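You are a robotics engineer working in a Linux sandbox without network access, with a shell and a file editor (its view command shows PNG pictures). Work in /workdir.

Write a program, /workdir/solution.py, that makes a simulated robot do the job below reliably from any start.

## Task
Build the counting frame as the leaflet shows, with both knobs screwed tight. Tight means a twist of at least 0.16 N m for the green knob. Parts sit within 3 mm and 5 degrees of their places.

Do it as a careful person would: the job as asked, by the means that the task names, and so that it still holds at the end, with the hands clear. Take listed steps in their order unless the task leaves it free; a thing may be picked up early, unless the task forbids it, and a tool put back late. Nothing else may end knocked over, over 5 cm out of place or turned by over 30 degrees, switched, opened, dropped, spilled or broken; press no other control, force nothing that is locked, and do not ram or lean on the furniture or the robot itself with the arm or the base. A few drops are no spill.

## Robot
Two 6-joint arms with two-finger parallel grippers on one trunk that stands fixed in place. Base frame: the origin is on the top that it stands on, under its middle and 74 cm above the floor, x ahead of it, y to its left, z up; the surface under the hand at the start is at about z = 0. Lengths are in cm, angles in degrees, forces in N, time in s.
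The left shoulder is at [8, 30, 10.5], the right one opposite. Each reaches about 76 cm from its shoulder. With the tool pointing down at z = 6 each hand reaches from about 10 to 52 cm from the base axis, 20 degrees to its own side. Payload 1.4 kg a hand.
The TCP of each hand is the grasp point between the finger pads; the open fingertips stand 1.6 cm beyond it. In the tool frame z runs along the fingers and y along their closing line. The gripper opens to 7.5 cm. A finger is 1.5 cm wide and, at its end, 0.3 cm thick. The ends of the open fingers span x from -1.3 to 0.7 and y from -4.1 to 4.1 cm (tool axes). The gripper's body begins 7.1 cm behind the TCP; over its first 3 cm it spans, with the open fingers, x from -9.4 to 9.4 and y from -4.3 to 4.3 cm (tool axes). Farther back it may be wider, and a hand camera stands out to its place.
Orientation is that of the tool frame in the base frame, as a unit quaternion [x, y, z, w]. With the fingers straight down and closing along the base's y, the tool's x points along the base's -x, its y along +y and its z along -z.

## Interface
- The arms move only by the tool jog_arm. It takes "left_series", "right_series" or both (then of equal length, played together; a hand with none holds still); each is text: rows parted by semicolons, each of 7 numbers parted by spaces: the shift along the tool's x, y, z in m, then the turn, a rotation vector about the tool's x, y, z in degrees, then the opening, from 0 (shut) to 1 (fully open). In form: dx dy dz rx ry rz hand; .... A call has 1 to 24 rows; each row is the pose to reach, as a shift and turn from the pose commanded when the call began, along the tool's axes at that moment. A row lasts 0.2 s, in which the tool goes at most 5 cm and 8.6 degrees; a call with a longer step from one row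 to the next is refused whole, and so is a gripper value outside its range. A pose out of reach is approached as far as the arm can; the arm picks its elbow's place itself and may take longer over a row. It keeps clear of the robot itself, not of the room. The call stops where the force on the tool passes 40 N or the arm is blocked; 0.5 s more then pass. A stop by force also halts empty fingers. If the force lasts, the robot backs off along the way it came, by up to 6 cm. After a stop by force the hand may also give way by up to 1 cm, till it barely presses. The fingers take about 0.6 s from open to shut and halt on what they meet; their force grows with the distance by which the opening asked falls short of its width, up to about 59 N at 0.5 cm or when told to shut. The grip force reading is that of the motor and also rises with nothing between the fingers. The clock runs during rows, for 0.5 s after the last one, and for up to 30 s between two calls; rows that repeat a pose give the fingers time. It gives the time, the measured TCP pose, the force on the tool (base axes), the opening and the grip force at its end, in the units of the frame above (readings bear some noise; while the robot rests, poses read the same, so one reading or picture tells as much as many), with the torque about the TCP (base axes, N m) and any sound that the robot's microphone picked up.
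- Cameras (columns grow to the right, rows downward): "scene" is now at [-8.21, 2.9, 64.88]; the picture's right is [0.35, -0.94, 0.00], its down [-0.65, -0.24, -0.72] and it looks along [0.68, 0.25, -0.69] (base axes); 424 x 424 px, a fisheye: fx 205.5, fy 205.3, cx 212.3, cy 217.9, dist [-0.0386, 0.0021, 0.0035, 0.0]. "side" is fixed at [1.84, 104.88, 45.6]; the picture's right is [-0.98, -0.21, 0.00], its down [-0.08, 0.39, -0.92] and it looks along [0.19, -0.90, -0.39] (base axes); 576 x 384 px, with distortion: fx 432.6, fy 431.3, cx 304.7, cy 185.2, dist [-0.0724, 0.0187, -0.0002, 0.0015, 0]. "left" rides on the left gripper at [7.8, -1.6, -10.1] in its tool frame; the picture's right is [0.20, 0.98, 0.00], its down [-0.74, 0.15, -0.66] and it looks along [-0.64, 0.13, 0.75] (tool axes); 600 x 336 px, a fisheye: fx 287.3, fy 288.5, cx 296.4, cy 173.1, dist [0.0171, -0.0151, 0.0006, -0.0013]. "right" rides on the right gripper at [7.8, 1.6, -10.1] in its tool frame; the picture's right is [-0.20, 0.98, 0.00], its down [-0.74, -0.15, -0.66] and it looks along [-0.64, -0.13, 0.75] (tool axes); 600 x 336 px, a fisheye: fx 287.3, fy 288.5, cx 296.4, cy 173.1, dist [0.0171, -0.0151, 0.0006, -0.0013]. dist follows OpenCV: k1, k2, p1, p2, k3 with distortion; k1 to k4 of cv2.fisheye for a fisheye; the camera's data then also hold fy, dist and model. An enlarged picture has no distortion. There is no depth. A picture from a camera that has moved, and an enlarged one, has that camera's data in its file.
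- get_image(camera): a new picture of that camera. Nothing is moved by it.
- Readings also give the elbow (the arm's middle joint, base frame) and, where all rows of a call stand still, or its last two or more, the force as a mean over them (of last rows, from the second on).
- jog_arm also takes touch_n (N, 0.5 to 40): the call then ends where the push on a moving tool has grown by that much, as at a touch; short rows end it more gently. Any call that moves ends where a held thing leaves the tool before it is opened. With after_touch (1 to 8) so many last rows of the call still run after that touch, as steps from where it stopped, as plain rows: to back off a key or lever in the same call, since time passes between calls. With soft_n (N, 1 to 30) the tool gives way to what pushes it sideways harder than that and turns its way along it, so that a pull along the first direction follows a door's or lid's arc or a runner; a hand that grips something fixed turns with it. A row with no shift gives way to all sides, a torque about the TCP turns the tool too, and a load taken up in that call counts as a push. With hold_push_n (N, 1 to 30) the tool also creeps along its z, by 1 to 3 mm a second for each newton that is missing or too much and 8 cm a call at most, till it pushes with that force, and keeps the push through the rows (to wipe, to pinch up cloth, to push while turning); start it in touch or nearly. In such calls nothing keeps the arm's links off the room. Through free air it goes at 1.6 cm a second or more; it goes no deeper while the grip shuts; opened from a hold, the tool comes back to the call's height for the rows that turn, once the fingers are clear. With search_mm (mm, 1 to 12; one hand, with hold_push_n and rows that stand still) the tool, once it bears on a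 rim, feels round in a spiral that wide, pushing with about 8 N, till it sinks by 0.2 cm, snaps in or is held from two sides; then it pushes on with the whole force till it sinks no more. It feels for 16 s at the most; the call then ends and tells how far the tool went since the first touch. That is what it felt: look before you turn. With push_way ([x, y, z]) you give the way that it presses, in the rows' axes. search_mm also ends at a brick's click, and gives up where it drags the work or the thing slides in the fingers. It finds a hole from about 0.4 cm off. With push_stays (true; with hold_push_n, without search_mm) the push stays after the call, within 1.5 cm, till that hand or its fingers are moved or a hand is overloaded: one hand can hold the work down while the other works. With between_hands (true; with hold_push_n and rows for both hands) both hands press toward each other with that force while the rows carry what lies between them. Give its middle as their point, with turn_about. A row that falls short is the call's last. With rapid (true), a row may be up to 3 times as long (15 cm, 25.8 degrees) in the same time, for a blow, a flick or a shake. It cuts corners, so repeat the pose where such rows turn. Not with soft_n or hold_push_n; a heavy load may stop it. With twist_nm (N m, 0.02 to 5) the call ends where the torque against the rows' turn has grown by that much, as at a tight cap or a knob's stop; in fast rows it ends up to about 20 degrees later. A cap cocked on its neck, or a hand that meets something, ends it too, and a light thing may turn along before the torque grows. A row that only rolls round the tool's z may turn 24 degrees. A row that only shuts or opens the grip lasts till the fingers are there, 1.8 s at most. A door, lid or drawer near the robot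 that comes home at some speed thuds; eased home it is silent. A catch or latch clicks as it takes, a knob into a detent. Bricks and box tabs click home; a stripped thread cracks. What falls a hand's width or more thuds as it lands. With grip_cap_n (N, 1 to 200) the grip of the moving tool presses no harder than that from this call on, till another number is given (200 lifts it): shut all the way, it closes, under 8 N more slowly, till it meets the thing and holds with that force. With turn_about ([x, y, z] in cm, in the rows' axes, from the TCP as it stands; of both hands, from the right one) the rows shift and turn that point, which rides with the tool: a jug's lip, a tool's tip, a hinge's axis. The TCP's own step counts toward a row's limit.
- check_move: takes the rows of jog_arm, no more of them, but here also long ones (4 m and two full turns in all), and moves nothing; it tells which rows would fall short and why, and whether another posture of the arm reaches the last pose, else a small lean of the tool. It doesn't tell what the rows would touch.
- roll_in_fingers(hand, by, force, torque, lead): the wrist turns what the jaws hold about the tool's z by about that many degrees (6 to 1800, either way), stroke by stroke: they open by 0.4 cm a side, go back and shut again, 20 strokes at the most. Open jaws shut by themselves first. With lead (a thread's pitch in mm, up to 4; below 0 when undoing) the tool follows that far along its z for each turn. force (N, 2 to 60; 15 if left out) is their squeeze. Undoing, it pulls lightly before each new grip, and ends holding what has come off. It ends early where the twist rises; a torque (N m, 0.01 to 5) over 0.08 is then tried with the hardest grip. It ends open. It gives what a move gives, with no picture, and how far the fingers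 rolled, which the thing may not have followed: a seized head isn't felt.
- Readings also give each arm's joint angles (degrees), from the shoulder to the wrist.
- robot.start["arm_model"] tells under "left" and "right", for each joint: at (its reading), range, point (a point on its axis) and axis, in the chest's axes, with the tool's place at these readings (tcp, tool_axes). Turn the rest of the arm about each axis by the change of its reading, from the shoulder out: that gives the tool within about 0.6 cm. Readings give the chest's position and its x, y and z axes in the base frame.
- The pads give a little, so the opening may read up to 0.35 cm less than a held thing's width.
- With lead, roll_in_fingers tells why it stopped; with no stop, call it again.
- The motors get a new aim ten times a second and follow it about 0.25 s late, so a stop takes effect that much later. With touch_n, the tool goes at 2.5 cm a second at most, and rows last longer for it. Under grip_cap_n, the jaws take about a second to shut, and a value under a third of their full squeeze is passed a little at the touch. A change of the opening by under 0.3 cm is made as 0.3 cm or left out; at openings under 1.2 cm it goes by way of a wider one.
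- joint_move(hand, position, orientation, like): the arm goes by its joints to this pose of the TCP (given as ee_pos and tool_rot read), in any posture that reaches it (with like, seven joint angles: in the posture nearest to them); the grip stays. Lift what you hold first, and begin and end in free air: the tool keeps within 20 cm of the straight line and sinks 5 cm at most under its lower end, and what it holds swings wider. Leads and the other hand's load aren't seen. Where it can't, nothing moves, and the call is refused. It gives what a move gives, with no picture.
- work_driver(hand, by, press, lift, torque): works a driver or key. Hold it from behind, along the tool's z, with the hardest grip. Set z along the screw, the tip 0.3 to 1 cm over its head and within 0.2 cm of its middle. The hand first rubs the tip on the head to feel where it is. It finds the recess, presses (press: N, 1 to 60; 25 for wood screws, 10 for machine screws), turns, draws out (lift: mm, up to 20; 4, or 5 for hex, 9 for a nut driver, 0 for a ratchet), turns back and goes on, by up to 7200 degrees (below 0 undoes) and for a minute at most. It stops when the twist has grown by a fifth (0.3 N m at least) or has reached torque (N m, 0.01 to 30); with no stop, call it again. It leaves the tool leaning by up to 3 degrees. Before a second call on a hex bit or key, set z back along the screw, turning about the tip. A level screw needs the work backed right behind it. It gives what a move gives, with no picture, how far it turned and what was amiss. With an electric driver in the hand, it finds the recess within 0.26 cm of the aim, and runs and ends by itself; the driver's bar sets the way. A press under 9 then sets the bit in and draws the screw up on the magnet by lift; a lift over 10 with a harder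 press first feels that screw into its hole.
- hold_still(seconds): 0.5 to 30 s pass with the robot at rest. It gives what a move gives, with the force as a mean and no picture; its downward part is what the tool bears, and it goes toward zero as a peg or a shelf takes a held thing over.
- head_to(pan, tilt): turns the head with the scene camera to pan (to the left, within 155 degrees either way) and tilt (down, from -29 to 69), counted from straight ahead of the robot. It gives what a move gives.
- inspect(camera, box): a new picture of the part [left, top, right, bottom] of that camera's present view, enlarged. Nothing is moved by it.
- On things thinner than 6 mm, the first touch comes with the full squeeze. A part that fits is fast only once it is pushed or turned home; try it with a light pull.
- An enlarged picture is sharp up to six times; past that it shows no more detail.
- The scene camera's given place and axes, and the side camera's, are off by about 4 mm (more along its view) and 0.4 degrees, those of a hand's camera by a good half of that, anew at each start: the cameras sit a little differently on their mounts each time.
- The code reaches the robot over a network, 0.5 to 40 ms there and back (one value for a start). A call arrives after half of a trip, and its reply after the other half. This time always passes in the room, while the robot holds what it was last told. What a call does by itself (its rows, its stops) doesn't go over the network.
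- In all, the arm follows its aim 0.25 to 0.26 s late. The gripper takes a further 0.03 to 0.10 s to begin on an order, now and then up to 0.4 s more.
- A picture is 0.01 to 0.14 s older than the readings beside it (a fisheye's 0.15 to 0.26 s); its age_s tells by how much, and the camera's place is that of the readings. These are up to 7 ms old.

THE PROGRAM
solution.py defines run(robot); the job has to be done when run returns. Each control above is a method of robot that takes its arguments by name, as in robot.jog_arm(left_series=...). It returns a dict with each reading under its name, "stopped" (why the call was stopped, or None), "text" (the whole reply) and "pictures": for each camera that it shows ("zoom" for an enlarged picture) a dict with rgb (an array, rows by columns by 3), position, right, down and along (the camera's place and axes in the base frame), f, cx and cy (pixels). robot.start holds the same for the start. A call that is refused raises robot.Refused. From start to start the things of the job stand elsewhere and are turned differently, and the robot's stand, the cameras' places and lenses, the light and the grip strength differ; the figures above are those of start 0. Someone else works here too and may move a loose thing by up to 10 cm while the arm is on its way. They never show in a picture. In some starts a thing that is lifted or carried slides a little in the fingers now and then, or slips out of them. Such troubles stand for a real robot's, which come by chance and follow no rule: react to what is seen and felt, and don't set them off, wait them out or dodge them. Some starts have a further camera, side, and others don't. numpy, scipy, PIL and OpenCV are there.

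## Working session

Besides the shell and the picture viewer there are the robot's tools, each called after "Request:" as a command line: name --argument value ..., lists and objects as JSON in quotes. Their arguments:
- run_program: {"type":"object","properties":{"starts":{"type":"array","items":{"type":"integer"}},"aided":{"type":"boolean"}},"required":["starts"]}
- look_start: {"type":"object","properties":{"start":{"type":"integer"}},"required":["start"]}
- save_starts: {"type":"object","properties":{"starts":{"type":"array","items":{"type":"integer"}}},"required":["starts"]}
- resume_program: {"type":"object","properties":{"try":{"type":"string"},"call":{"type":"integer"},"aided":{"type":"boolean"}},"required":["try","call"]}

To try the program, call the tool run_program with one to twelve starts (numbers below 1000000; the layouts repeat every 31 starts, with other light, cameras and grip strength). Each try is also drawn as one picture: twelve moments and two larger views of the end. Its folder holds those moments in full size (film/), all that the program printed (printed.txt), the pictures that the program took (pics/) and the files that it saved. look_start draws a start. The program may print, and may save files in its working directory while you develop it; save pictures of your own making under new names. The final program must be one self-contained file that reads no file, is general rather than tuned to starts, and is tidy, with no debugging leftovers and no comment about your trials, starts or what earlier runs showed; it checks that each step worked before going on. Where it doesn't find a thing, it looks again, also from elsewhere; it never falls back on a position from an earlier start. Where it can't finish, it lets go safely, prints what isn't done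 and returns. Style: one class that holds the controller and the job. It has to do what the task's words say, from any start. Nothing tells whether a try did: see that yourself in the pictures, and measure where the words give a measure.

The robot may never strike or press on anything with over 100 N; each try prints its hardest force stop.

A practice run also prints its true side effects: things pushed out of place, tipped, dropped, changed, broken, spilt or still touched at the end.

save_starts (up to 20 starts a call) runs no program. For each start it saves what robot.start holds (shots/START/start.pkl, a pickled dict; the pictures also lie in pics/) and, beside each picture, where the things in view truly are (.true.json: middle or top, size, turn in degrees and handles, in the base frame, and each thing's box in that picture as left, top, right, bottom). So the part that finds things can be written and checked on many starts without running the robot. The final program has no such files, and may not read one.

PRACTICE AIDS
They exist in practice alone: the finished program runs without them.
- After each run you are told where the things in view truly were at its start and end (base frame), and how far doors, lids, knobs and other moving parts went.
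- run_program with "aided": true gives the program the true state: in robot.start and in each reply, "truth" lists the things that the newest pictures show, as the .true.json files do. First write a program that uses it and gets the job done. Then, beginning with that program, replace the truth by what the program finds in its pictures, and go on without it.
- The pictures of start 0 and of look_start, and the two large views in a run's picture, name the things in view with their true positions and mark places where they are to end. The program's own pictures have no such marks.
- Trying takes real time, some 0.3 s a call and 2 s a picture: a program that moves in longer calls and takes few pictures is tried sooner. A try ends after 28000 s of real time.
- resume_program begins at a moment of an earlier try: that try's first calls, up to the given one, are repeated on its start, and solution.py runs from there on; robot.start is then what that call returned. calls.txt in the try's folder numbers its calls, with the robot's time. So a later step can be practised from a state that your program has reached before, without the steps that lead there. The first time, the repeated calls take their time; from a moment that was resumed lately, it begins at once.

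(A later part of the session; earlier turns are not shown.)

```bash
cd /workdir; cat src/d_vision.py
```

```text
    # ---- Pictures ------------------------------------------------------------------------

    def make_view(self, eye, picture):
        rgb = picture['rgb'].astype(np.float32)
        axes = np.array([picture['right'], picture['down'], picture['along']]).T
        red, green, blue = np.log(cv2.GaussianBlur(rgb, (0, 0), 0.8) + 12).transpose(2, 0, 1)
        greenness, warmth = 2 * green - red - blue, red - blue
        if eye in self.lenses:
            tint = self.lenses[eye]['tint']
        else:
            grey = (np.abs(greenness) < 0.12) & (warmth < 0.08) & (warmth > -0.3) & (green > 3.9)
            tint = float(np.median(greenness[grey])) if grey.sum() > 500 else 0.0
        return dict(eye=eye, rgb=rgb, sharp=cv2.GaussianBlur(rgb, (0, 0), 0.7), soft=cv2.GaussianBlur(rgb, (0, 0), 3.5),
                    given=pose(picture['position'], turn(turn_vector(axes))),
                    focal=np.array([picture['f'], picture.get('fy', picture['f'])]),
                    centre=np.array([picture['cx'], picture['cy']]), size=np.array(rgb.shape[1::-1]),
                    fisheye=picture['dist'] if picture.get('model') == 'fisheye' else None,
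                    tint=tint, greenness=greenness - tint, warmth=warmth, level=green, paints={})

    def picture(self, eye, points=None):
        """A new view from a camera: all of it, or enlarged round some points."""
        if points is None:
            picture = self.robot.get_image(camera=eye)['pictures'][eye]
        else:
            lens = self.lenses[eye]
            pixels = self.project(lens, self.where(eye + ' eye'), np.reshape(points, (-1, 3)))
            pixels = np.clip(pixels, 0, lens['size'])
            half = np.clip(np.ptp(pixels, axis=0).max() / 2 + 10, lens['size'].max() / 12, lens['size'].min() / 2 - 1)
            middle = np.clip((pixels.min(0) + pixels.max(0)) / 2, half, lens['size'] - half)
            box = [int(value) for value in np.concatenate([middle - half, middle + half])]
            picture = self.robot.inspect(camera=eye, box=box)['pictures']['zoom']
        view = self.make_view(eye, picture)
        if eye == 'scene':
            self.head = view['given']
        else:
            arm = self.arms[eye]
            arm['angles'] = self.motor_angles(eye, view['given'] @ inverse(arm['mount']), arm['angles'])
        return view

    def turn_head(self, point):
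        offset = np.asarray(point) - self.head[:3, 3]
        pan, tilt = heading(offset), np.degrees(np.arctan2(-offset[2], np.hypot(*offset[:2])))
        if unit(offset) @ self.head[:3, 2] < np.cos(np.radians(12)):
            self.take_reading(self.robot.head_to(pan=float(pan), tilt=float(min(tilt, 68))))
            self.take_reading(self.robot.hold_still(seconds=0.5))
            self.picture('scene')
            self.loosen('scene eye', [0.02, 0.02, 0.02, 0.03, 0.03, 0.03])

    def head_view(self, points):
        self.turn_head((np.min(points, axis=0) + np.max(points, axis=0)) / 2)
        return self.picture('scene', points)

    @staticmethod
    def project(lens, camera, points):
        local = (points - camera[:3, 3]) @ camera[:3, :3]
        if lens['fisheye'] is None:
            return lens['centre'] + lens['focal'] * local[..., :2] / np.maximum(local[..., 2:], 1e-3)
        radius = np.linalg.norm(local[..., :2], axis=-1, keepdims=True) + 1e-9
        angle = np.arctan2(radius, local[..., 2:])
        bent = angle * np.polyval(np.append(lens['fisheye'][::-1], 1), np.minimum(angle ** 2, 2))
        return lens['centre'] + lens['focal'] * local[..., :2] / radius * bent

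    @staticmethod
    def sample(image, pixels):
        grid = pixels.reshape(-1, pixels.shape[-2], 2).astype(np.float32)
        values = cv2.remap(image, grid, None, cv2.INTER_LINEAR, borderMode=cv2.BORDER_REPLICATE)
        return values.reshape(pixels.shape[:-1] + image.shape[2:])

    @staticmethod
    def paint_map(view, paint):
        """How well each pixel's colour fits a paint, from 0 to 1."""
        if paint not in view['paints']:
            def rise(values, low, high):
                return np.clip((values - low) / (high - low), 0, 1)
            green, warm, level = view['greenness'], view['warmth'], view['level']
            view['paints'][paint] = {
                'wood': lambda: rise(green, 0.0, 0.07) * rise(green, 0.45, 0.3) * rise(warm, 0.08, 0.2),
                'red': lambda: rise(green, -0.2, -0.4) * rise(warm, 0.15, 0.4),
                'yellow': lambda: rise(green, 0.2, 0.4) * rise(warm, 0.3, 0.6),
                'blue': lambda: rise(warm, -0.3, -0.55),
                'green': lambda: rise(green, 0.2, 0.45) * rise(warm, 0.35, 0.15),
                'dark': lambda: rise(np.abs(green), 0.25, 0.12) * rise(warm, 0.3, 0.15) * rise(level, 5.1, 4.8),
                'steel': lambda: rise(np.abs(green), 0.25, 0.12) * rise(warm, 0.2, 0.05),
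                'hole': lambda: rise(cv2.blur(level, (45, 45)) - level, 0.1, 0.4),
                'white': lambda: rise(np.abs(green), 0.12, 0.06) * rise(warm, 0.2, 0.1) * rise(level, 4.6, 4.85),
            }[paint]().astype(np.float32)
        return view['paints'][paint]

    # ---- Tracking by outlines ------------------------------------------------------------

    def placed_solids(self):
        frames = {name: self.where(name) for name in self.things}
        return [(name, frames[name], part) for name, thing in self.things.items() for part in SHAPES[thing['kind']]]

    @staticmethod
    def hidden(eye, points, solids, owners):
        """Which points lie behind one of the solids, other than the one that they belong to."""
        result = np.zeros(len(points), bool)
        rays = points - eye
        lengths = np.linalg.norm(rays, axis=1)
        for index, (_, frame, part) in enumerate(solids):
            if part['flat']:
                continue
            middle = carry(frame, part['middle']) - eye
            near = np.linalg.norm(np.cross(rays, middle), axis=1) < (np.linalg.norm(part['half']) + 0.2) * lengths
            near = np.flatnonzero(near & ~result & (owners != index))
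            planes = part['planes']
            room = 0.06 - planes[:, :3] @ carry(inverse(frame), eye) - planes[:, 3]
            slopes = rays[near] @ frame[:3, :3] @ planes[:, :3].T + 1e-9
            enter = np.where(slopes < 0, room / slopes, 0).max(1)
            leave = np.where(slopes > 0, room / slopes, 9).min(1)
            result[near] = (enter < leave) & (enter < 1)
        return result

    def behind_arms(self, eye, points):
        """Which points lie behind an arm or the body of a hand."""
        balls = np.vstack([np.hstack([limbs, tool[:, :BODY_BALLS]])[0]
                           for limbs, tool in (self.arm_balls(hand, self.true_angles(hand)) for hand in HANDS)])
        centres, radii = balls[:, :3] - eye, balls[:, 3]
        squares, along = np.sum(centres ** 2, axis=1), unit(points - eye) @ centres.T
        between = (along > 0) & (along < np.linalg.norm(points - eye, axis=1)[:, None]) & (squares > (radii + 3) ** 2)
        return np.any(between & (squares - along ** 2 < radii ** 2), axis=1)

    def outline(self, view, names, spacing=5):
        """Points on the visible outlines of things, with their outward directions and their owners."""
        camera = self.where(view['eye'] + ' eye')
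        eye = camera[:3, 3]
        solids = self.placed_solids()
        found = [np.zeros((0, 7))]
        for index, (name, frame, part) in enumerate(solids):
            if name not in names or part['paint'] is None:
                continue
            corners = carry(frame, part['points'])
            rays = unit(corners - eye)
            ahead = unit(rays.mean(0))
            if (rays @ ahead).min() < 0.1 or (rays @ camera[:3, 2]).max() < 0.3:
                continue
            across = unit(np.cross(ahead, [0.31, 0.53, 0.79]))
            flat = rays @ np.array([across, np.cross(ahead, across)]).T / (rays @ ahead)[:, None]
            ring = cv2.convexHull((1000 * flat).astype(np.float32), returnPoints=False)[:, 0]
            after = np.roll(ring, -1)
            run = np.append(0, np.cumsum(np.linalg.norm(rays[after] - rays[ring], axis=1))) * view['focal'][0]
            count = int(np.clip(run[-1] / spacing, 12, 1500))
            at = np.interp((np.arange(count) + 0.5) * run[-1] / count, run, np.arange(len(run)))
            side = at.astype(int)
            first, second = corners[ring[side]], corners[after[side]]
            weight = (at - side) / np.linalg.norm(second - eye, axis=1)
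            weight /= weight + (1 - at + side) / np.linalg.norm(first - eye, axis=1)
            outward = unit(np.cross(first - eye, second - eye))
            outward *= -np.sign(outward @ ahead)[:, None]
            found.append(np.column_stack([first + weight[:, None] * (second - first), outward, np.full(count, index)]))
        found = np.vstack(found)
        pixels = self.project(view, camera, found[:, :3])
        found = found[np.all((pixels > 4) & (pixels < view['size'] - 5), axis=1)
                      & (unit(found[:, :3] - eye) @ camera[:3, 2] > 0.45)]
        owners = found[:, 6].astype(int)
        edge = dict(points=found[:, :3], outward=found[:, 3:6], owners=owners,
                    names=np.array([name for name, _, _ in solids])[owners],
                    paints=np.array([str(part['paint']) for _, _, part in solids])[owners])
        nearer = 0.5 * np.array([part['flat'] for _, _, part in solids])[owners, None] * unit(eye - edge['points'])
        seen = ~self.hidden(eye, edge['points'] + nearer, solids, owners) & ~self.behind_arms(eye, edge['points'])
        return {key: values[seen] for key, values in edge.items()}

    def linearise(self, view, edge):
        """The outline's pixels, their outward normals, and how the filter's errors would move them."""
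        camera, points = self.where(view['eye'] + ' eye'), edge['points']
        pixels = self.project(view, camera, points)
        slopes = np.stack([(self.project(view, camera, points + 1e-4 * axis) - pixels) * 1e4 for axis in np.eye(3)], 2)
        along = unit((slopes @ np.cross(edge['outward'], points - camera[:3, 3])[..., None])[..., 0])
        normals = np.column_stack([-along[:, 1], along[:, 0]])
        normals *= np.sign(np.einsum('ni,nij,nj->n', normals, slopes, edge['outward']))[:, None]
        by_twist = np.concatenate([slopes, np.cross(points[:, None], slopes)], 2)
        flow = np.zeros((len(points), 2, len(self.cov)))
        own = self.sway(view['eye'] + ' eye')
        for name in set(edge['names']):
            flow[edge['names'] == name] = by_twist[edge['names'] == name] @ (self.sway(name) - own)
        return pixels, normals, flow

    def paint_at(self, view, paints, pixels):
        """The fit of each outline point's paint at its row of pixels."""
        values = np.zeros(pixels.shape[:-1], np.float32)
        for paint in set(paints):
            values[paints == paint] = self.sample(self.paint_map(view, paint), pixels[paints == paint])
        return values

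    def search(self, view, names, root):
        """Tries out many likely errors and returns those under which the outlines fit the colours best."""
        edge = self.outline(view, names)
        if len(edge['points']) < 8:
            return np.zeros(len(root))
        chosen = self.random.permutation(len(edge['points']))[:350]
        edge = {key: values[chosen] for key, values in edge.items()}
        pixels, normals, flow = self.linearise(view, edge)
        _, sizes, modes = np.linalg.svd(flow.reshape(-1, len(root)) @ root, full_matrices=False)
        sizes = sizes / np.sqrt(len(pixels))
        modes = root @ modes[:min(8, np.sum(sizes > 1.2))].T
        count = modes.shape[1]
        if not count:
            return np.zeros(len(root))
        moves = (flow @ modes).astype(np.float32)
        best, spread = np.zeros((1, count)), 1.4 * (sizes[:count] / sizes[0]) ** 0.5
        for scale in (1, 0.5, 0.25, 0.12, 0.06):
            tries = best[self.random.integers(len(best), size=700)]
            tries = np.vstack([best, tries + self.random.normal(size=tries.shape) * scale * spread])
            shifted = pixels[:, None] + (moves @ tries.T.astype(np.float32)).transpose(0, 2, 1)
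            step = max(2.5, 0.25 * scale * sizes[0]) * normals[:, None]
            fit = self.paint_at(view, edge['paints'], shifted - step) - self.paint_at(view, edge['paints'], shifted + step)
            score = 60 * fit.mean(0) - 0.5 * np.sum(tries ** 2, axis=1)
            best, spread = tries[np.argsort(-score)[:12]], 1.4 * (sizes[0] / sizes[:count]) ** 0.5
        return modes @ best[0]

    def find_edges(self, view, edge, pixels, normals, reach, size):
        """Along each normal, the offset of the likeliest edge and how far it can be trusted."""
        offsets = np.arange(-np.ceil(reach.max()) - 1, np.ceil(reach.max()) + 1.1, 0.5)

        def line(shift):
            return pixels[:, None] + (offsets + shift)[..., None] * normals[:, None]

        along = 1.5 * np.column_stack([-normals[:, 1], normals[:, 0]])[:, None]
        sharp, soft = (sum(self.sample(image, line(0.5) + side * along) - self.sample(image, line(-0.5) + side * along)
                           for side in (-1, 0, 1)) / 3 for image in (view['sharp'], view['soft']))
        change = sharp - soft
        change = 2.5 * change - 1.5 * change.mean(2, keepdims=True)
        strength = 1.35 * np.linalg.norm(change, axis=2) / (self.sample(view['soft'], line(0)).mean((1, 2))[:, None] + 20)
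        strength *= np.sum(sharp * (sharp - soft), axis=2) > 0
        # Lacquer mirrors the room at its rim and shows its colour only farther in.
        rim = np.where(np.isin(edge['paints'], LACQUERS), 0.2 * size, 0)[:, None]
        inside = np.max([self.paint_at(view, edge['paints'], line(-depth)) for depth in (2, 2 + rim / 2, 3 + rim)], axis=0)
        paint = (inside * (1 - 0.6 * self.paint_at(view, edge['paints'], line(3))))[:, 1:-1]
        before, peak, after = strength[:, :-2], strength[:, 1:-1], strength[:, 2:]
        trust = (peak >= before) * (peak > after) * peak ** 2 / (peak ** 2 + 0.07 ** 2) * paint
        offsets = offsets[1:-1]
        pick = np.arange(len(pixels)), np.argmax(trust * peak ** 0.3 * np.exp(-(offsets / reach[:, None]) ** 2), axis=1)
        bend = np.minimum(before[pick] - 2 * peak[pick] + after[pick], -1e-6)
        return offsets[pick[1]] + np.clip(0.25 * (before[pick] - after[pick]) / bend, -0.5, 0.5), trust[pick]

    def track(self, view, names=None):
        """Updates the filter from the outlines in a view. Returns the share of each outline that was found."""
        if names is None:
            names = [name for name in self.things if name in self.slots]
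        values, vectors = np.linalg.eigh(self.cov)
        root = (vectors * np.sqrt(np.abs(values)))[:, values > 1e-7]
        total = self.search(view, names, root)
        self.correct(total)
        support, count = {}, root.shape[1]
        for reach in (10, 7, 5, 3.5, 2.5, 2.5):
            edge = self.outline(view, names)
            if len(edge['points']) < 8:
                break
            pixels, normals, flow = self.linearise(view, edge)
            rates = np.einsum('ni,nij->nj', normals, flow)
            eye = self.where(view['eye'] + ' eye')[:3, 3]
            size = view['focal'][0] / np.linalg.norm(edge['points'] - eye, axis=1)       # pixels to the cm
            scale = max(1, np.median(size) / 35)
            reach = np.minimum(np.maximum(4 * np.linalg.norm(rates @ root, axis=1), 3.5 * scale), reach * scale)
            offsets, trust = self.find_edges(view, edge, pixels, normals, reach, size)
            offsets += rates @ total
            # In any one view, each solid may look a little too large or small, and a little shifted.
            quirks = np.column_stack([np.hypot(0.35, 0.015 * size), normals * np.hypot(0.15, 0.015 * size)[:, None]])
            owned = edge['owners'][:, None] == np.unique(edge['owners'])
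            design = np.hstack([rates @ root, (owned[:, :, None] * quirks[:, None]).reshape(len(pixels), -1)])
            misfit = offsets - rates @ total
            for _ in range(3):
                weights = trust / (1 + (misfit / (0.45 * reach)) ** 2) ** 2
                weighted = design.T * (weights / (0.7 ** 2 + (0.03 * size) ** 2))
                information = weighted @ design + np.eye(len(weighted))
                solution = np.linalg.solve(information, weighted @ offsets)
                misfit = offsets - design @ solution
            self.correct(root @ solution[:count] - total)
            total = root @ solution[:count]
            self.cov = root @ np.linalg.inv(information)[:count, :count] @ root.T
            support = {str(name): (float(weights[edge['names'] == name].mean()), int(np.sum(edge['names'] == name)))
                       for name in set(edge['names'])}
        return support

    def confirm(self, view, doubts):
        """Tracks a view and makes sure that it shows some things; each may have moved by about its spread in doubts.

        Returns those of which it shows too little to tell.
        """
        before, best = self.snapshot(), (-1, None, None)
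        for moved in [None, *doubts]:
            self.restore(before)
            if moved:
                self.loosen(moved, doubts[moved])
            support = self.track(view)
            support = {name: support.get(name, (0, 0)) for name in doubts}
            score = sum(self.belief(*found) for found in support.values()) + 0.08 * (moved is None)
            if score > best[0]:
                best = (score, support, self.snapshot())
        _, support, after = best
        lost = [name for name in doubts if self.belief(*support[name]) < 0.23]
        self.restore(before if lost else after)
        if lost:
            raise RuntimeError(f'the {lost[0]} is not where it was')
        return [name for name in doubts if support[name][1] < 20]

    @staticmethod
    def belief(share, count):
        """The share of an outline that was found, drawn toward a middling one where few points are in view."""
        return (share * count + 0.4 * 8) / (count + 8)

    def shows(self, view, name):
        """Tracks a view and tells whether a thing is plain to see in it."""
        share, count = self.track(view).get(name, (0, 0))
        return count >= 6 and share > 0.3

    def watch(self, hand, doubts):
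        """Confirms some things with a hand's camera, and the base with the head's if the hand sees little of it."""
        if 'base' in doubts:
            self.loosen('base', CREEP)
        if 'base' in self.confirm(self.picture(hand), doubts):
            self.confirm(self.head_view(self.corners('base')), {'base': doubts['base']})

    def corners(self, name):
        return carry(self.where(name), np.vstack([part['points'] for part in SHAPES[self.things[name]['kind']]]))
```

```bash
cd /workdir; cat src/e_plan.py src/f_handle.py
```

```text
    # ---- Planning ------------------------------------------------------------------------

    def arm_balls(self, hand, angles, opening=None, load=None):
        """Balls (x, y, z, radius) that cover the arm and the hand, the latter with its load (kind, pose in hand)."""
        arm = self.arms[hand]
        links = self.chain(hand, np.reshape(angles, (-1, 6)))
        joints = self.joint_axes(hand, links)[1]
        limbs = []
        for first, second, count, radius in ((0, 1, 2, 5.0), (1, 2, 8, 3.8), (2, 3, 8, 3.6), (3, 4, 3, 3.8)):
            part = np.linspace(0, 1, count)[:, None]
            centres = joints[:, first, None] * (1 - part) + joints[:, second, None] * part
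            limbs.append(np.dstack([centres, np.full(centres.shape[:2], radius)]))
        half = (self.width(hand) if opening is None else opening) / 2
        lens = self.things[hand + ' eye']['pose']
        camera = carry(lens, [0, 0, -1.1])
        balls = [(*camera, 1.9)] + [(-4.4, 0, z, 3.3) for z in (-12, -15, -18)]
        balls += [(*(camera + part * ([-2, 0, -15] - camera)), 1.0) for part in np.linspace(0.2, 0.7, 6)]
        balls += [(x, y, -8.6, 1.6) for x in (-7.8, -4.4, -1.0) for y in (-3.2, 0, 3.2)]
        for side in (-1, 1):
            balls += [(x, side * (half + r), z, r) for x, z, r in (
                (0.25, 1.4, 0.2), (-0.45, 1.4, 0.2), (0.3, 0.4, 0.25), (-1.2, 0.4, 0.25), (0.35, -0.8, 0.35),
                (-0.9, -0.8, 0.35), (-2.1, -0.8, 0.35), (0.2, -2.3, 0.6), (-1.5, -2.3, 0.6), (-3.1, -2.3, 0.6),
                (0, -4.2, 1.0), (-2.1, -4.2, 1.0), (-4.2, -4.2, 1.0), (-0.2, -6.3, 1.3), (-3, -6.3, 1.3),
                (-5.8, -6.3, 1.3), (-8.4, -6.9, 1.2))]
        if load is not None:
            kind, grip = load
            if kind == 'rod':
                balls += [(*carry(grip, [0, 0, z]), 0.5) for z in np.linspace(0.5, ROD_LENGTH - 0.5, 13)]
            elif kind == 'rail':
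                balls += [(*carry(grip, [x, y, 0.85]), 0.9) for x in np.linspace(-11, 11, 15) for y in (-0.8, 0.8)]
            else:
                balls.append((*grip[:3, 3], 1.45))
        balls = np.array(balls)
        centres = carry(links[:, 5] @ arm['tool'], balls[:, :3])
        return np.hstack(limbs), np.dstack([centres, np.broadcast_to(balls[:, 3], centres.shape[:2])])

    def load(self, hand):
        thing = self.things.get(self.arms[hand]['held'])
        return thing and (thing['kind'], thing['pose'])

    @staticmethod
    def distance(frame, part, points):
        """How far points lie outside the box round a solid."""
        beyond = np.abs(carry(inverse(frame), points) - part['middle']) - part['half']
        return np.linalg.norm(np.maximum(beyond, 0), axis=-1) + np.minimum(beyond.max(-1), 0)

    def clearance(self, hand, angles, opening=None, load=None, ignore=(), alone=False):
        """For each posture, the least gap to the table, the things on it and the robot itself."""
        def gap(first, second):
            distance = np.linalg.norm(first[:, :, None, :3] - second[:, None, :, :3], axis=3)
            return (distance - first[:, :, None, 3] - second[:, None, :, 3]).min((1, 2))

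        limbs, tool = self.arm_balls(hand, angles, opening, load)
        balls = np.hstack([limbs[:, 3:], tool])
        bulk = np.hstack([limbs[:, 3:], tool[:, :BODY_BALLS], tool[:, BODY_BALLS::3]])
        gaps = [gap(bulk, MAST[None]) - 1, gap(bulk[:, limbs.shape[1] - 3:], limbs[:, :9]) - 1]
        if 'table' not in ignore:
            gaps.append((balls[..., 2] - balls[..., 3]).min(1))
        other = HANDS[hand == 'left']
        other_limbs, other_tool = self.arm_balls(other, self.true_angles(other), load=self.load(other))
        gaps.append(gap(bulk, other_limbs[:, :2] if alone else np.hstack([other_limbs, other_tool[:, ::2]])) - 1.5)
        for name, frame, part in self.placed_solids():
            if name not in ignore and self.things[name]['parent'] not in HANDS:
                gaps.append((self.distance(frame, part, balls[..., :3]) - balls[..., 3]).min(1))
        return np.min(gaps, axis=0)

    def subdivide(self, hand, corners, step):
        """Postures along straight joint moves, so that no part of the hand goes much over a step between two."""
        path = []
        for first, second in zip(corners, corners[1:]):
            ends = self.tool_pose(hand, np.linspace(first, second, 5))
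            shift = np.linalg.norm(np.diff(ends[:, :3, 3], axis=0), axis=1).sum()
            angle = np.linalg.norm(turn_vector(ends[1:, :3, :3] @ ends[:-1, :3, :3].transpose(0, 2, 1)), axis=1).sum()
            count = int(max(shift, angle / 2.2, np.abs(second - first).max() / 3) / step) + 1
            path.append(np.linspace(first, second, count + 1)[1:])
        return np.vstack(path)

    def route(self, hand, goal):
        """Corners of a clear way, in joint space, from here to a posture."""
        arm, load, start = self.arms[hand], self.load(hand), self.true_angles(hand)
        ends = np.array([start, goal])
        needs = np.minimum(self.clearance(hand, ends, load=load) - 0.15, 1.5)
        end_points = self.tool_pose(hand, ends)[:, :3, 3]

        def clear(first, second):
            for step in (5.0, 1.2):
                path = self.subdivide(hand, [first, second], step)
                away = np.linalg.norm(self.tool_pose(hand, path)[:, None, :3, 3] - end_points, axis=2)
                need = np.minimum((needs + 0.15 * np.maximum(away - 1, 0)).min(1), 1.5)
                if np.any(self.clearance(hand, path, load=load) < need):
                    return False
            return True

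        if clear(start, goal):
            return [start, goal]
        # Otherwise the hand rises at both ends, and further corners are drawn at random.
        nodes, lifts = [start, goal], (3, 6, 10, 14, 18)
        for end, frame in zip(ends, self.tool_pose(hand, ends)):
            raised = pose(frame[:3, 3] + np.outer(lifts, UP), frame[:3, :3])
            nodes += list(np.clip(self.solve(hand, raised, end)[0], arm['low'] + arm['bias'], arm['high'] + arm['bias']))
        nodes, known = np.array(nodes), {}
        for attempt in range(8):
            if attempt:
                part = self.random.random((25, 1))
                extra = start + part * (goal - start) + [0, -12, -12, -5, 0, 0]
                extra += self.random.normal(size=(25, 6)) * (8 + 3 * attempt) * [1, 1, 1, 1, 0.5, 0.7]
                nodes = np.vstack([nodes, np.clip(extra, arm['low'] + arm['bias'], arm['high'] + arm['bias'])])
            usable = np.append([True, True], self.clearance(hand, nodes[2:], load=load) > max(needs.min(), 0.3))
            lengths = np.linalg.norm((nodes[:, None] - nodes) * [1, 1, 1, 0.7, 0.5, 0.3], axis=2) + 5
            lengths[~usable] = lengths[:, ~usable] = np.inf
            for _ in range(60):
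                for (first, second), free in known.items():
                    if not free:
                        lengths[first, second] = lengths[second, first] = np.inf
                before = shortest_path(lengths, indices=1, return_predecessors=True)[1]
                if before[0] < 0:
                    break
                order = [0]
                while order[-1] != 1:
                    order.append(before[order[-1]])
                for leg in zip(order, order[1:]):
                    if leg not in known:
                        known[leg] = clear(*nodes[list(leg)])
                    if not known[leg]:
                        break
                else:
                    return list(nodes[order])
        raise RuntimeError(f'no clear way for the {hand} hand')

    def travel(self, hand, goal):
        """Takes the hand, clear of everything, to a tool pose or a posture."""
        if np.ndim(goal) == 2:
            angles, margins = self.solve(hand, goal)
            if margins[0] < -2.5:
                raise RuntimeError(f'the {hand} hand cannot reach {goal[:3, 3].round(1)}')
            goal = angles[0]
        self.follow(hand, self.subdivide(hand, self.route(hand, goal), 2.0 if self.arms[hand]['held'] else 2.8), ease=True)

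    # ---- Choosing grips ------------------------------------------------------------------

    def rate(self, hand, poses, opening, ignore):
        """The cost of each row of tool poses, by reach, room and ease. Infinite where it cannot be done."""
        shoulder = self.arms[hand]['points'][0]
        offset = poses[:, 0, :3, 3] - shoulder
        roll = (heading(poses[:, 0, :3, 1]) - 90 - heading(offset) + 180) % 360 - 180
        costs = np.where((np.abs(roll) < 125) & (np.linalg.norm(offset, axis=1) < 70), (roll / 70) ** 2, np.inf)
        margins, gaps = np.full(len(poses), 99.0), np.full(len(poses), 99.0)
        for column in range(poses.shape[1]):
            open_ = np.flatnonzero(np.isfinite(costs))
            if not len(open_):
                return costs
            angles, margin = self.solve(hand, poses[open_, column])
            margins[open_] = np.minimum(margins[open_], margin)
            gaps[open_] = np.minimum(gaps[open_], self.clearance(hand, angles, opening, None, ignore, alone=True))
            costs[(margins < 0) | (gaps < 0.1)] = np.inf
        return costs + 2 * np.exp(-np.maximum(margins, 0) / 4) + 4 * np.exp(-np.maximum(gaps, 0) / 0.5)

    def holds(self, hand, kind, frame, grips, name=None):
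        """For each grip, the best tool pose that holds a part at a pose and lifts it from there, and its cost."""
        tools = frame @ upright([0, 0, 0], np.array(HANDLING[kind]['spins'], float)) @ grips[:, None]
        rows = np.stack([tools, pose(LIFT * UP) @ tools, tools @ pose([0, 0, -3])], 2)
        costs = self.rate(hand, rows.reshape(-1, 3, 4, 4), HANDLING[kind]['opening'], (name, 'table', 'tray'))
        costs = costs.reshape(tools.shape[:2])
        return tools[np.arange(len(tools)), costs.argmin(1)], costs.min(1)

    def options(self, kind, frame, name=None):
        """The tool poses and the costs of holding a part at a pose, by hand and grip."""
        tools, costs = zip(*(self.holds(hand, kind, frame, HANDLING[kind]['grips'], name) for hand in HANDS))
        return np.array(tools), np.array(costs)

    @staticmethod
    def cheapest(kind, costs):
        """The hand and the grip that cost least, as an index, and that cost. Upright and central grips are liked."""
        grips = HANDLING[kind]['grips']
        tilts = np.degrees(np.arccos(-grips[:, 2, 2]))
        costs = costs + ((tilts - 14) / 25) ** 2 + 0.2 * np.abs(carry(grips, SEAT)[:, 0])
        index = np.unravel_index(costs.argmin(), costs.shape)
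        return index, costs[index]

    def arc(self, hand, point, grip, name=None):
        """The longest clockwise run of azimuths through which a hand can turn a knob at a point."""
        azimuths = heading(point - self.arms[hand]['points'][0]) + np.arange(108, -109, -6)
        tools = upright(point, azimuths) @ grip
        rows = np.stack([tools, pose(1.8 * UP) @ tools], 1)
        free = np.flatnonzero(np.isfinite(self.rate(hand, rows, HANDLING['knob']['opening'], (name,))))
        return azimuths[max(np.split(free, np.flatnonzero(np.diff(free) > 1) + 1), key=len)]

    def arc_costs(self, point, name=None):
        """The costs of turning a knob at a point, by hand and grip."""
        sizes = np.array([[len(self.arc(hand, point, grip, name)) if grip[2, 2] > -0.95 and grip[0, 2] > 0 else 0
                           for grip in HANDLING['knob']['grips']] for hand in HANDS])
        return np.where(sizes > 10, (20 / np.maximum(sizes, 1)) ** 2 - 0.5, np.inf)

    def room(self, name, frames):
        """How far a thing's footprint would be from all else on the table, at each of some poses."""
        part = SHAPES[self.things[name]['kind']][0]
        spans = [np.linspace(-half, half, int(half) + 2) for half in part['half'][:2]]
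        points = carry(frames, lattice(*spans, [0])) * [1, 1, 0] + 0.2 * UP
        return np.min([self.distance(frame, solid_, points).min(1) for other, frame, solid_ in self.placed_solids()
                       if other != name and self.things[other]['parent'] is None], axis=0)

    def free_spots(self, name):
        """Poses on the bare table for a part, those handiest for both arms first."""
        kind = self.things[name]['kind']
        places = lattice(np.arange(12, 46, 3), np.arange(-39, 40, 3), [-SHAPES[kind][0]['points'][:, 2].min()])
        yaws = np.arange(0.0, 180, 20) if kind == 'rail' else np.zeros(1)
        spots = upright(np.repeat(places, len(yaws), 0), np.tile(yaws, len(places)))
        radii = np.array([np.linalg.norm(spots[:, :2, 3] - self.arms[hand]['points'][0, :2], axis=1) for hand in HANDS])
        gaps = self.room(name, spots)
        order = np.argsort(np.hypot(*(radii - 30)) - 2 * np.minimum(gaps, 5) + 4 * self.random.random(len(spots)))
        return spots[order[gaps[order] > 1.5]]

    # ---- Handling ------------------------------------------------------------------------

    def park(self, hand):
        posture = WAITING if self.arms[hand]['held'] else PARKED
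        if np.abs(self.true_angles(hand) - posture).max() > 10:
            self.travel(hand, posture)

    def look(self, hand, points=None):
        """Updates the filter from a hand's camera and then, enlarged round some points, from it and the head's."""
        self.track(self.picture(hand))
        if points is not None:
            self.track(self.picture(hand, points))
            self.track(self.head_view(points))

    def poise(self, hand, aim, height, spots, within):
        """Lines the hand up at a height over a tool pose, so that the shoulder alone will lower it there.

        The pose is asked of aim after each look; spots are the points of the tool's frame that must be in line.
        Returns the shoulder's angle at that pose and the TCP's way for a degree of it.
        """
        for looks in range(5):
            posture = self.line(hand, aim(), 5)[-1]
            points = carry(self.where(hand), spots)
            lever = np.linalg.norm(self.levers(hand, self.where(hand)[:3, 3])[1])
            raised = posture - SHOULDER * height / lever
            if looks == 4 or looks and self.astray(hand, posture, points) < 1.5 * within:
                return posture[1], lever
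            if not looks or np.abs(raised - self.true_angles(hand)).max() > 0.8:
                self.follow(hand, self.subdivide(hand, [self.true_angles(hand), raised], 0.8))
            self.settle(hand, posture, carry(self.where(hand), spots), within)
            self.look(hand, (carry(aim(), spots)[:, None] + [[3, 3, 3], [-3, -3, -3]]).reshape(-1, 3))

    def true_up(self, hand, goal, within):
        """Brings the fingers, which have come close to a tool pose, to within some distance of it."""
        posture, seat = self.line(hand, goal, 5)[-1], [carry(goal, SEAT)]
        if self.astray(hand, posture, seat) > within:
            self.settle(hand, posture, seat, 0.7 * within)
        if abs(posture[1] - self.true_angles(hand)[1]) * np.linalg.norm(self.levers(hand, seat[0])[1]) > within:
            self.nod(hand, posture[1])

    def approach(self, hand, name, tool):
        """Sets the open fingers round a thing, with the tool at a pose that follows the thing's estimate."""
        kind = self.things[name]['kind']
        self.park(HANDS[hand == 'left'])
        self.arms[hand]['opening'] = HANDLING[kind]['opening']
        spot = carry(inverse(self.where(name)) @ tool, SEAT)
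        doubts = {'base' if self.things[name]['parent'] == 'base' else name: NUDGE}

        def aim(back):
            return pose(carry(self.where(name), spot), tool[:3, :3]) @ pose(-SEAT - back * UP)

        self.travel(hand, aim(4.5))
        self.watch(hand, doubts)
        self.glide(hand, aim(2))
        self.watch(hand, doubts)
        self.glide(hand, aim(0), 0.6)
        self.true_up(hand, aim(0), 0.18)

    def shut(self, hand, name):
        width = HANDLING[self.things[name]['kind']]['width']
        self.set_opening(hand, 0)
        if abs(self.width(hand) - width) > 0.15 + 0.1 * width:
            raise RuntimeError(f'the {hand} hand has not got hold of the {name}')

    def take(self, hand, name, tool):
        """Grips a part with the tool at a pose, and lifts it."""
        self.approach(hand, name, tool)
        self.look(hand)
        self.shut(hand, name)
        self.arms[hand].update(held=name, origin=self.where(name))
        self.attach(name, hand)
        # The fingers centre what they shut on.
        seat = self.where(hand) @ pose(SEAT)
        spot = carry(inverse(self.where(name)), seat[:3, 3]) * UP
        self.loosen(name, [0.05, 0.5, 0.1, 2, 1, 2], seat)
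        offsets = {'rod': ([0, 0, 0], [0, 0, -10]), 'rail': ([-10, 0, 0], [10, 0, 0], [0, 0, -5])}
        for offset in offsets.get(self.things[name]['kind'], ([0, 0, 0],)):
            self.pin(name, spot + offset, hand, [0, 0, 0], [FREE, 0.05 + 0.01 * np.linalg.norm(offset), FREE])
        self.glide(hand, pose(LIFT * UP) @ self.where(hand), 0.6)
        self.watch(hand, {name: SLIDE})

    def tool_for(self, hand, goal, plan):
        """The tool pose that gives the held part a pose; the part may turn about its z to suit the planned tool pose."""
        kind, local = self.load(hand)
        spin = heading(plan[:3, 1]) - heading((goal @ inverse(local))[:3, 1])
        return goal @ upright([0, 0, 0], 180 * round(spin / 180) if kind == 'rail' else spin) @ inverse(local)

    def best_put(self, hand, goal):
        """The best tool pose for giving the held part a pose, or None."""
        kind, local = self.load(hand)
        tools, costs = self.holds(hand, kind, goal, inverse(local)[None])
        return tools[0] if np.isfinite(costs[0]) else None

    def release(self, hand):
        name = self.arms[hand]['held']
        self.attach(name, None)
        self.arms[hand].update(held=None, engaged=False)
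        self.set_opening(hand, HANDLING[self.things[name]['kind']]['opening'])

    def back_off(self, hand):
        self.glide(hand, self.where(hand) @ pose([0, 0, -3]))

    def set_down(self, hand, spots):
        """Stands the held part on the first of some spots that the hand can reach."""
        name = self.arms[hand]['held']
        for spot in spots[:60]:
            plan = self.best_put(hand, spot)
            if plan is not None:
                break
        else:
            raise RuntimeError(f'there is no place to set the {name} down')
        self.travel(hand, pose(LIFT * UP) @ plan)
        self.watch(hand, {name: SLIDE})
        self.glide(hand, self.tool_for(hand, pose(-0.1 * UP) @ spot, plan), 0.4)
        self.release(hand)
        frame = self.where(name)
        self.put(name, self.things[name]['kind'], upright([*frame[:2, 3], spot[2, 3]], heading(frame[:3, 0])),
                 [0.3, 0.3, 0.03, 0, 0, 1])
        self.back_off(hand)
        self.look(hand)

    def put_back(self, hand):
        """Stands the held part where it was taken from, or else on the bare table."""
        self.set_down(hand, [self.arms[hand]['origin'], *self.free_spots(self.arms[hand]['held'])])

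    def fetch(self, names, put_costs):
        """Gets one of some like parts into a hand with a grip that suits its place. Returns that hand.

        The costs at the place are given by hand and grip. If no hand can do it all, the part goes by way of the table.
        """
        if not names:
            raise RuntimeError('a part is missing')
        for hand, arm in self.arms.items():
            if arm['held'] in names:
                self.loosen(arm['held'], 2 * np.array(SLIDE), self.where(hand))
                self.watch(hand, {arm['held']: SLIDE})
                return hand
        kind = self.things[names[0]]['kind']
        put_costs = put_costs + self.setbacks * self.random.random(put_costs.shape)     # to try other grips
        takes = [self.options(kind, self.where(name), name) for name in names]
        choices = [self.cheapest(kind, costs + put_costs) for _, costs in takes]
        i = np.argmin([cost for _, cost in choices])
        index, cost = choices[i]
        if np.isfinite(cost):
            self.take(HANDS[index[0]], names[i], takes[i][0][index])
            return HANDS[index[0]]
        i = np.argmin([costs.min() for _, costs in takes])
        if kind != 'rod' and np.isfinite(put_costs.min() + takes[i][1].min()):
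            for spot in self.free_spots(names[i])[:60]:
                between = self.options(kind, spot, names[i])[1]
                index, cost = self.cheapest(kind, takes[i][1] + between)
                if np.isfinite(cost) and self.cheapest(kind, between + put_costs)[1] < put_costs.min() + 3:
                    self.take(HANDS[index[0]], names[i], takes[i][0][index])
                    self.set_down(HANDS[index[0]], [spot])
                    return self.fetch([names[i]], put_costs)
        raise RuntimeError(f'no hand can bring the {names[i]} to its place')

    def enter(self, hand, goal, plan, spots, press):
        """Sets the held part onto or into its mate, which it first touches at the pose that goal gives.

        From there press takes over, with what poise has returned, and tells whether the part has gone in.
        """
        name = self.arms[hand]['held']
        if plan is None:
            raise RuntimeError(f'the {hand} hand cannot bring the {name} to its place')
        offset = np.zeros(3)

        def aim():
            return pose(offset) @ self.tool_for(hand, goal(), plan)

        self.park(HANDS[hand == 'left'])
        self.travel(hand, pose(1.8 * UP) @ aim())
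        self.watch(hand, {name: SLIDE, 'base': NUDGE})
        # The hand's camera judges distance least well, so further tries lie nearer to it and farther from it.
        ahead = unit((self.where(hand + ' eye') - self.where(hand))[:3, 3] * [1, 1, 0])
        aside = np.cross(UP, ahead)
        for offset in (0 * ahead, 0 * ahead, 0.22 * ahead, -0.22 * ahead, 0.22 * aside, -0.22 * aside):
            lowering = self.poise(hand, aim, 0.9, carry(self.things[name]['pose'], spots), 0.06)
            self.arms[hand]['engaged'] = True
            if press(*lowering):
                return
            self.glide(hand, pose((aim()[2, 3] + 1.2 - self.where(hand)[2, 3]) * UP) @ self.where(hand), 0.4)
            self.arms[hand]['engaged'] = False
            self.watch(hand, {name: SLIDE, 'base': NUDGE})
        raise RuntimeError(f'the {name} does not go in')

    def slide_in(self, hand, goal, depth, spots):
        """Enters the held part at the pose that goal gives, and lowers it from there by a depth."""
        name, plan = self.arms[hand]['held'], self.best_put(hand, pose(-depth * UP) @ goal())

        def press(angle, lever):
            if self.nod(hand, angle + 1.0 / lever) > 0.6:
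                return False
            self.glide(hand, self.tool_for(hand, pose(-(depth + 0.2) * UP) @ goal(), plan), 0.3)
            self.look(hand)
            return self.where(name)[2, 3] < goal()[2, 3] - depth + 0.45

        self.enter(hand, goal, plan, spots, press)
```

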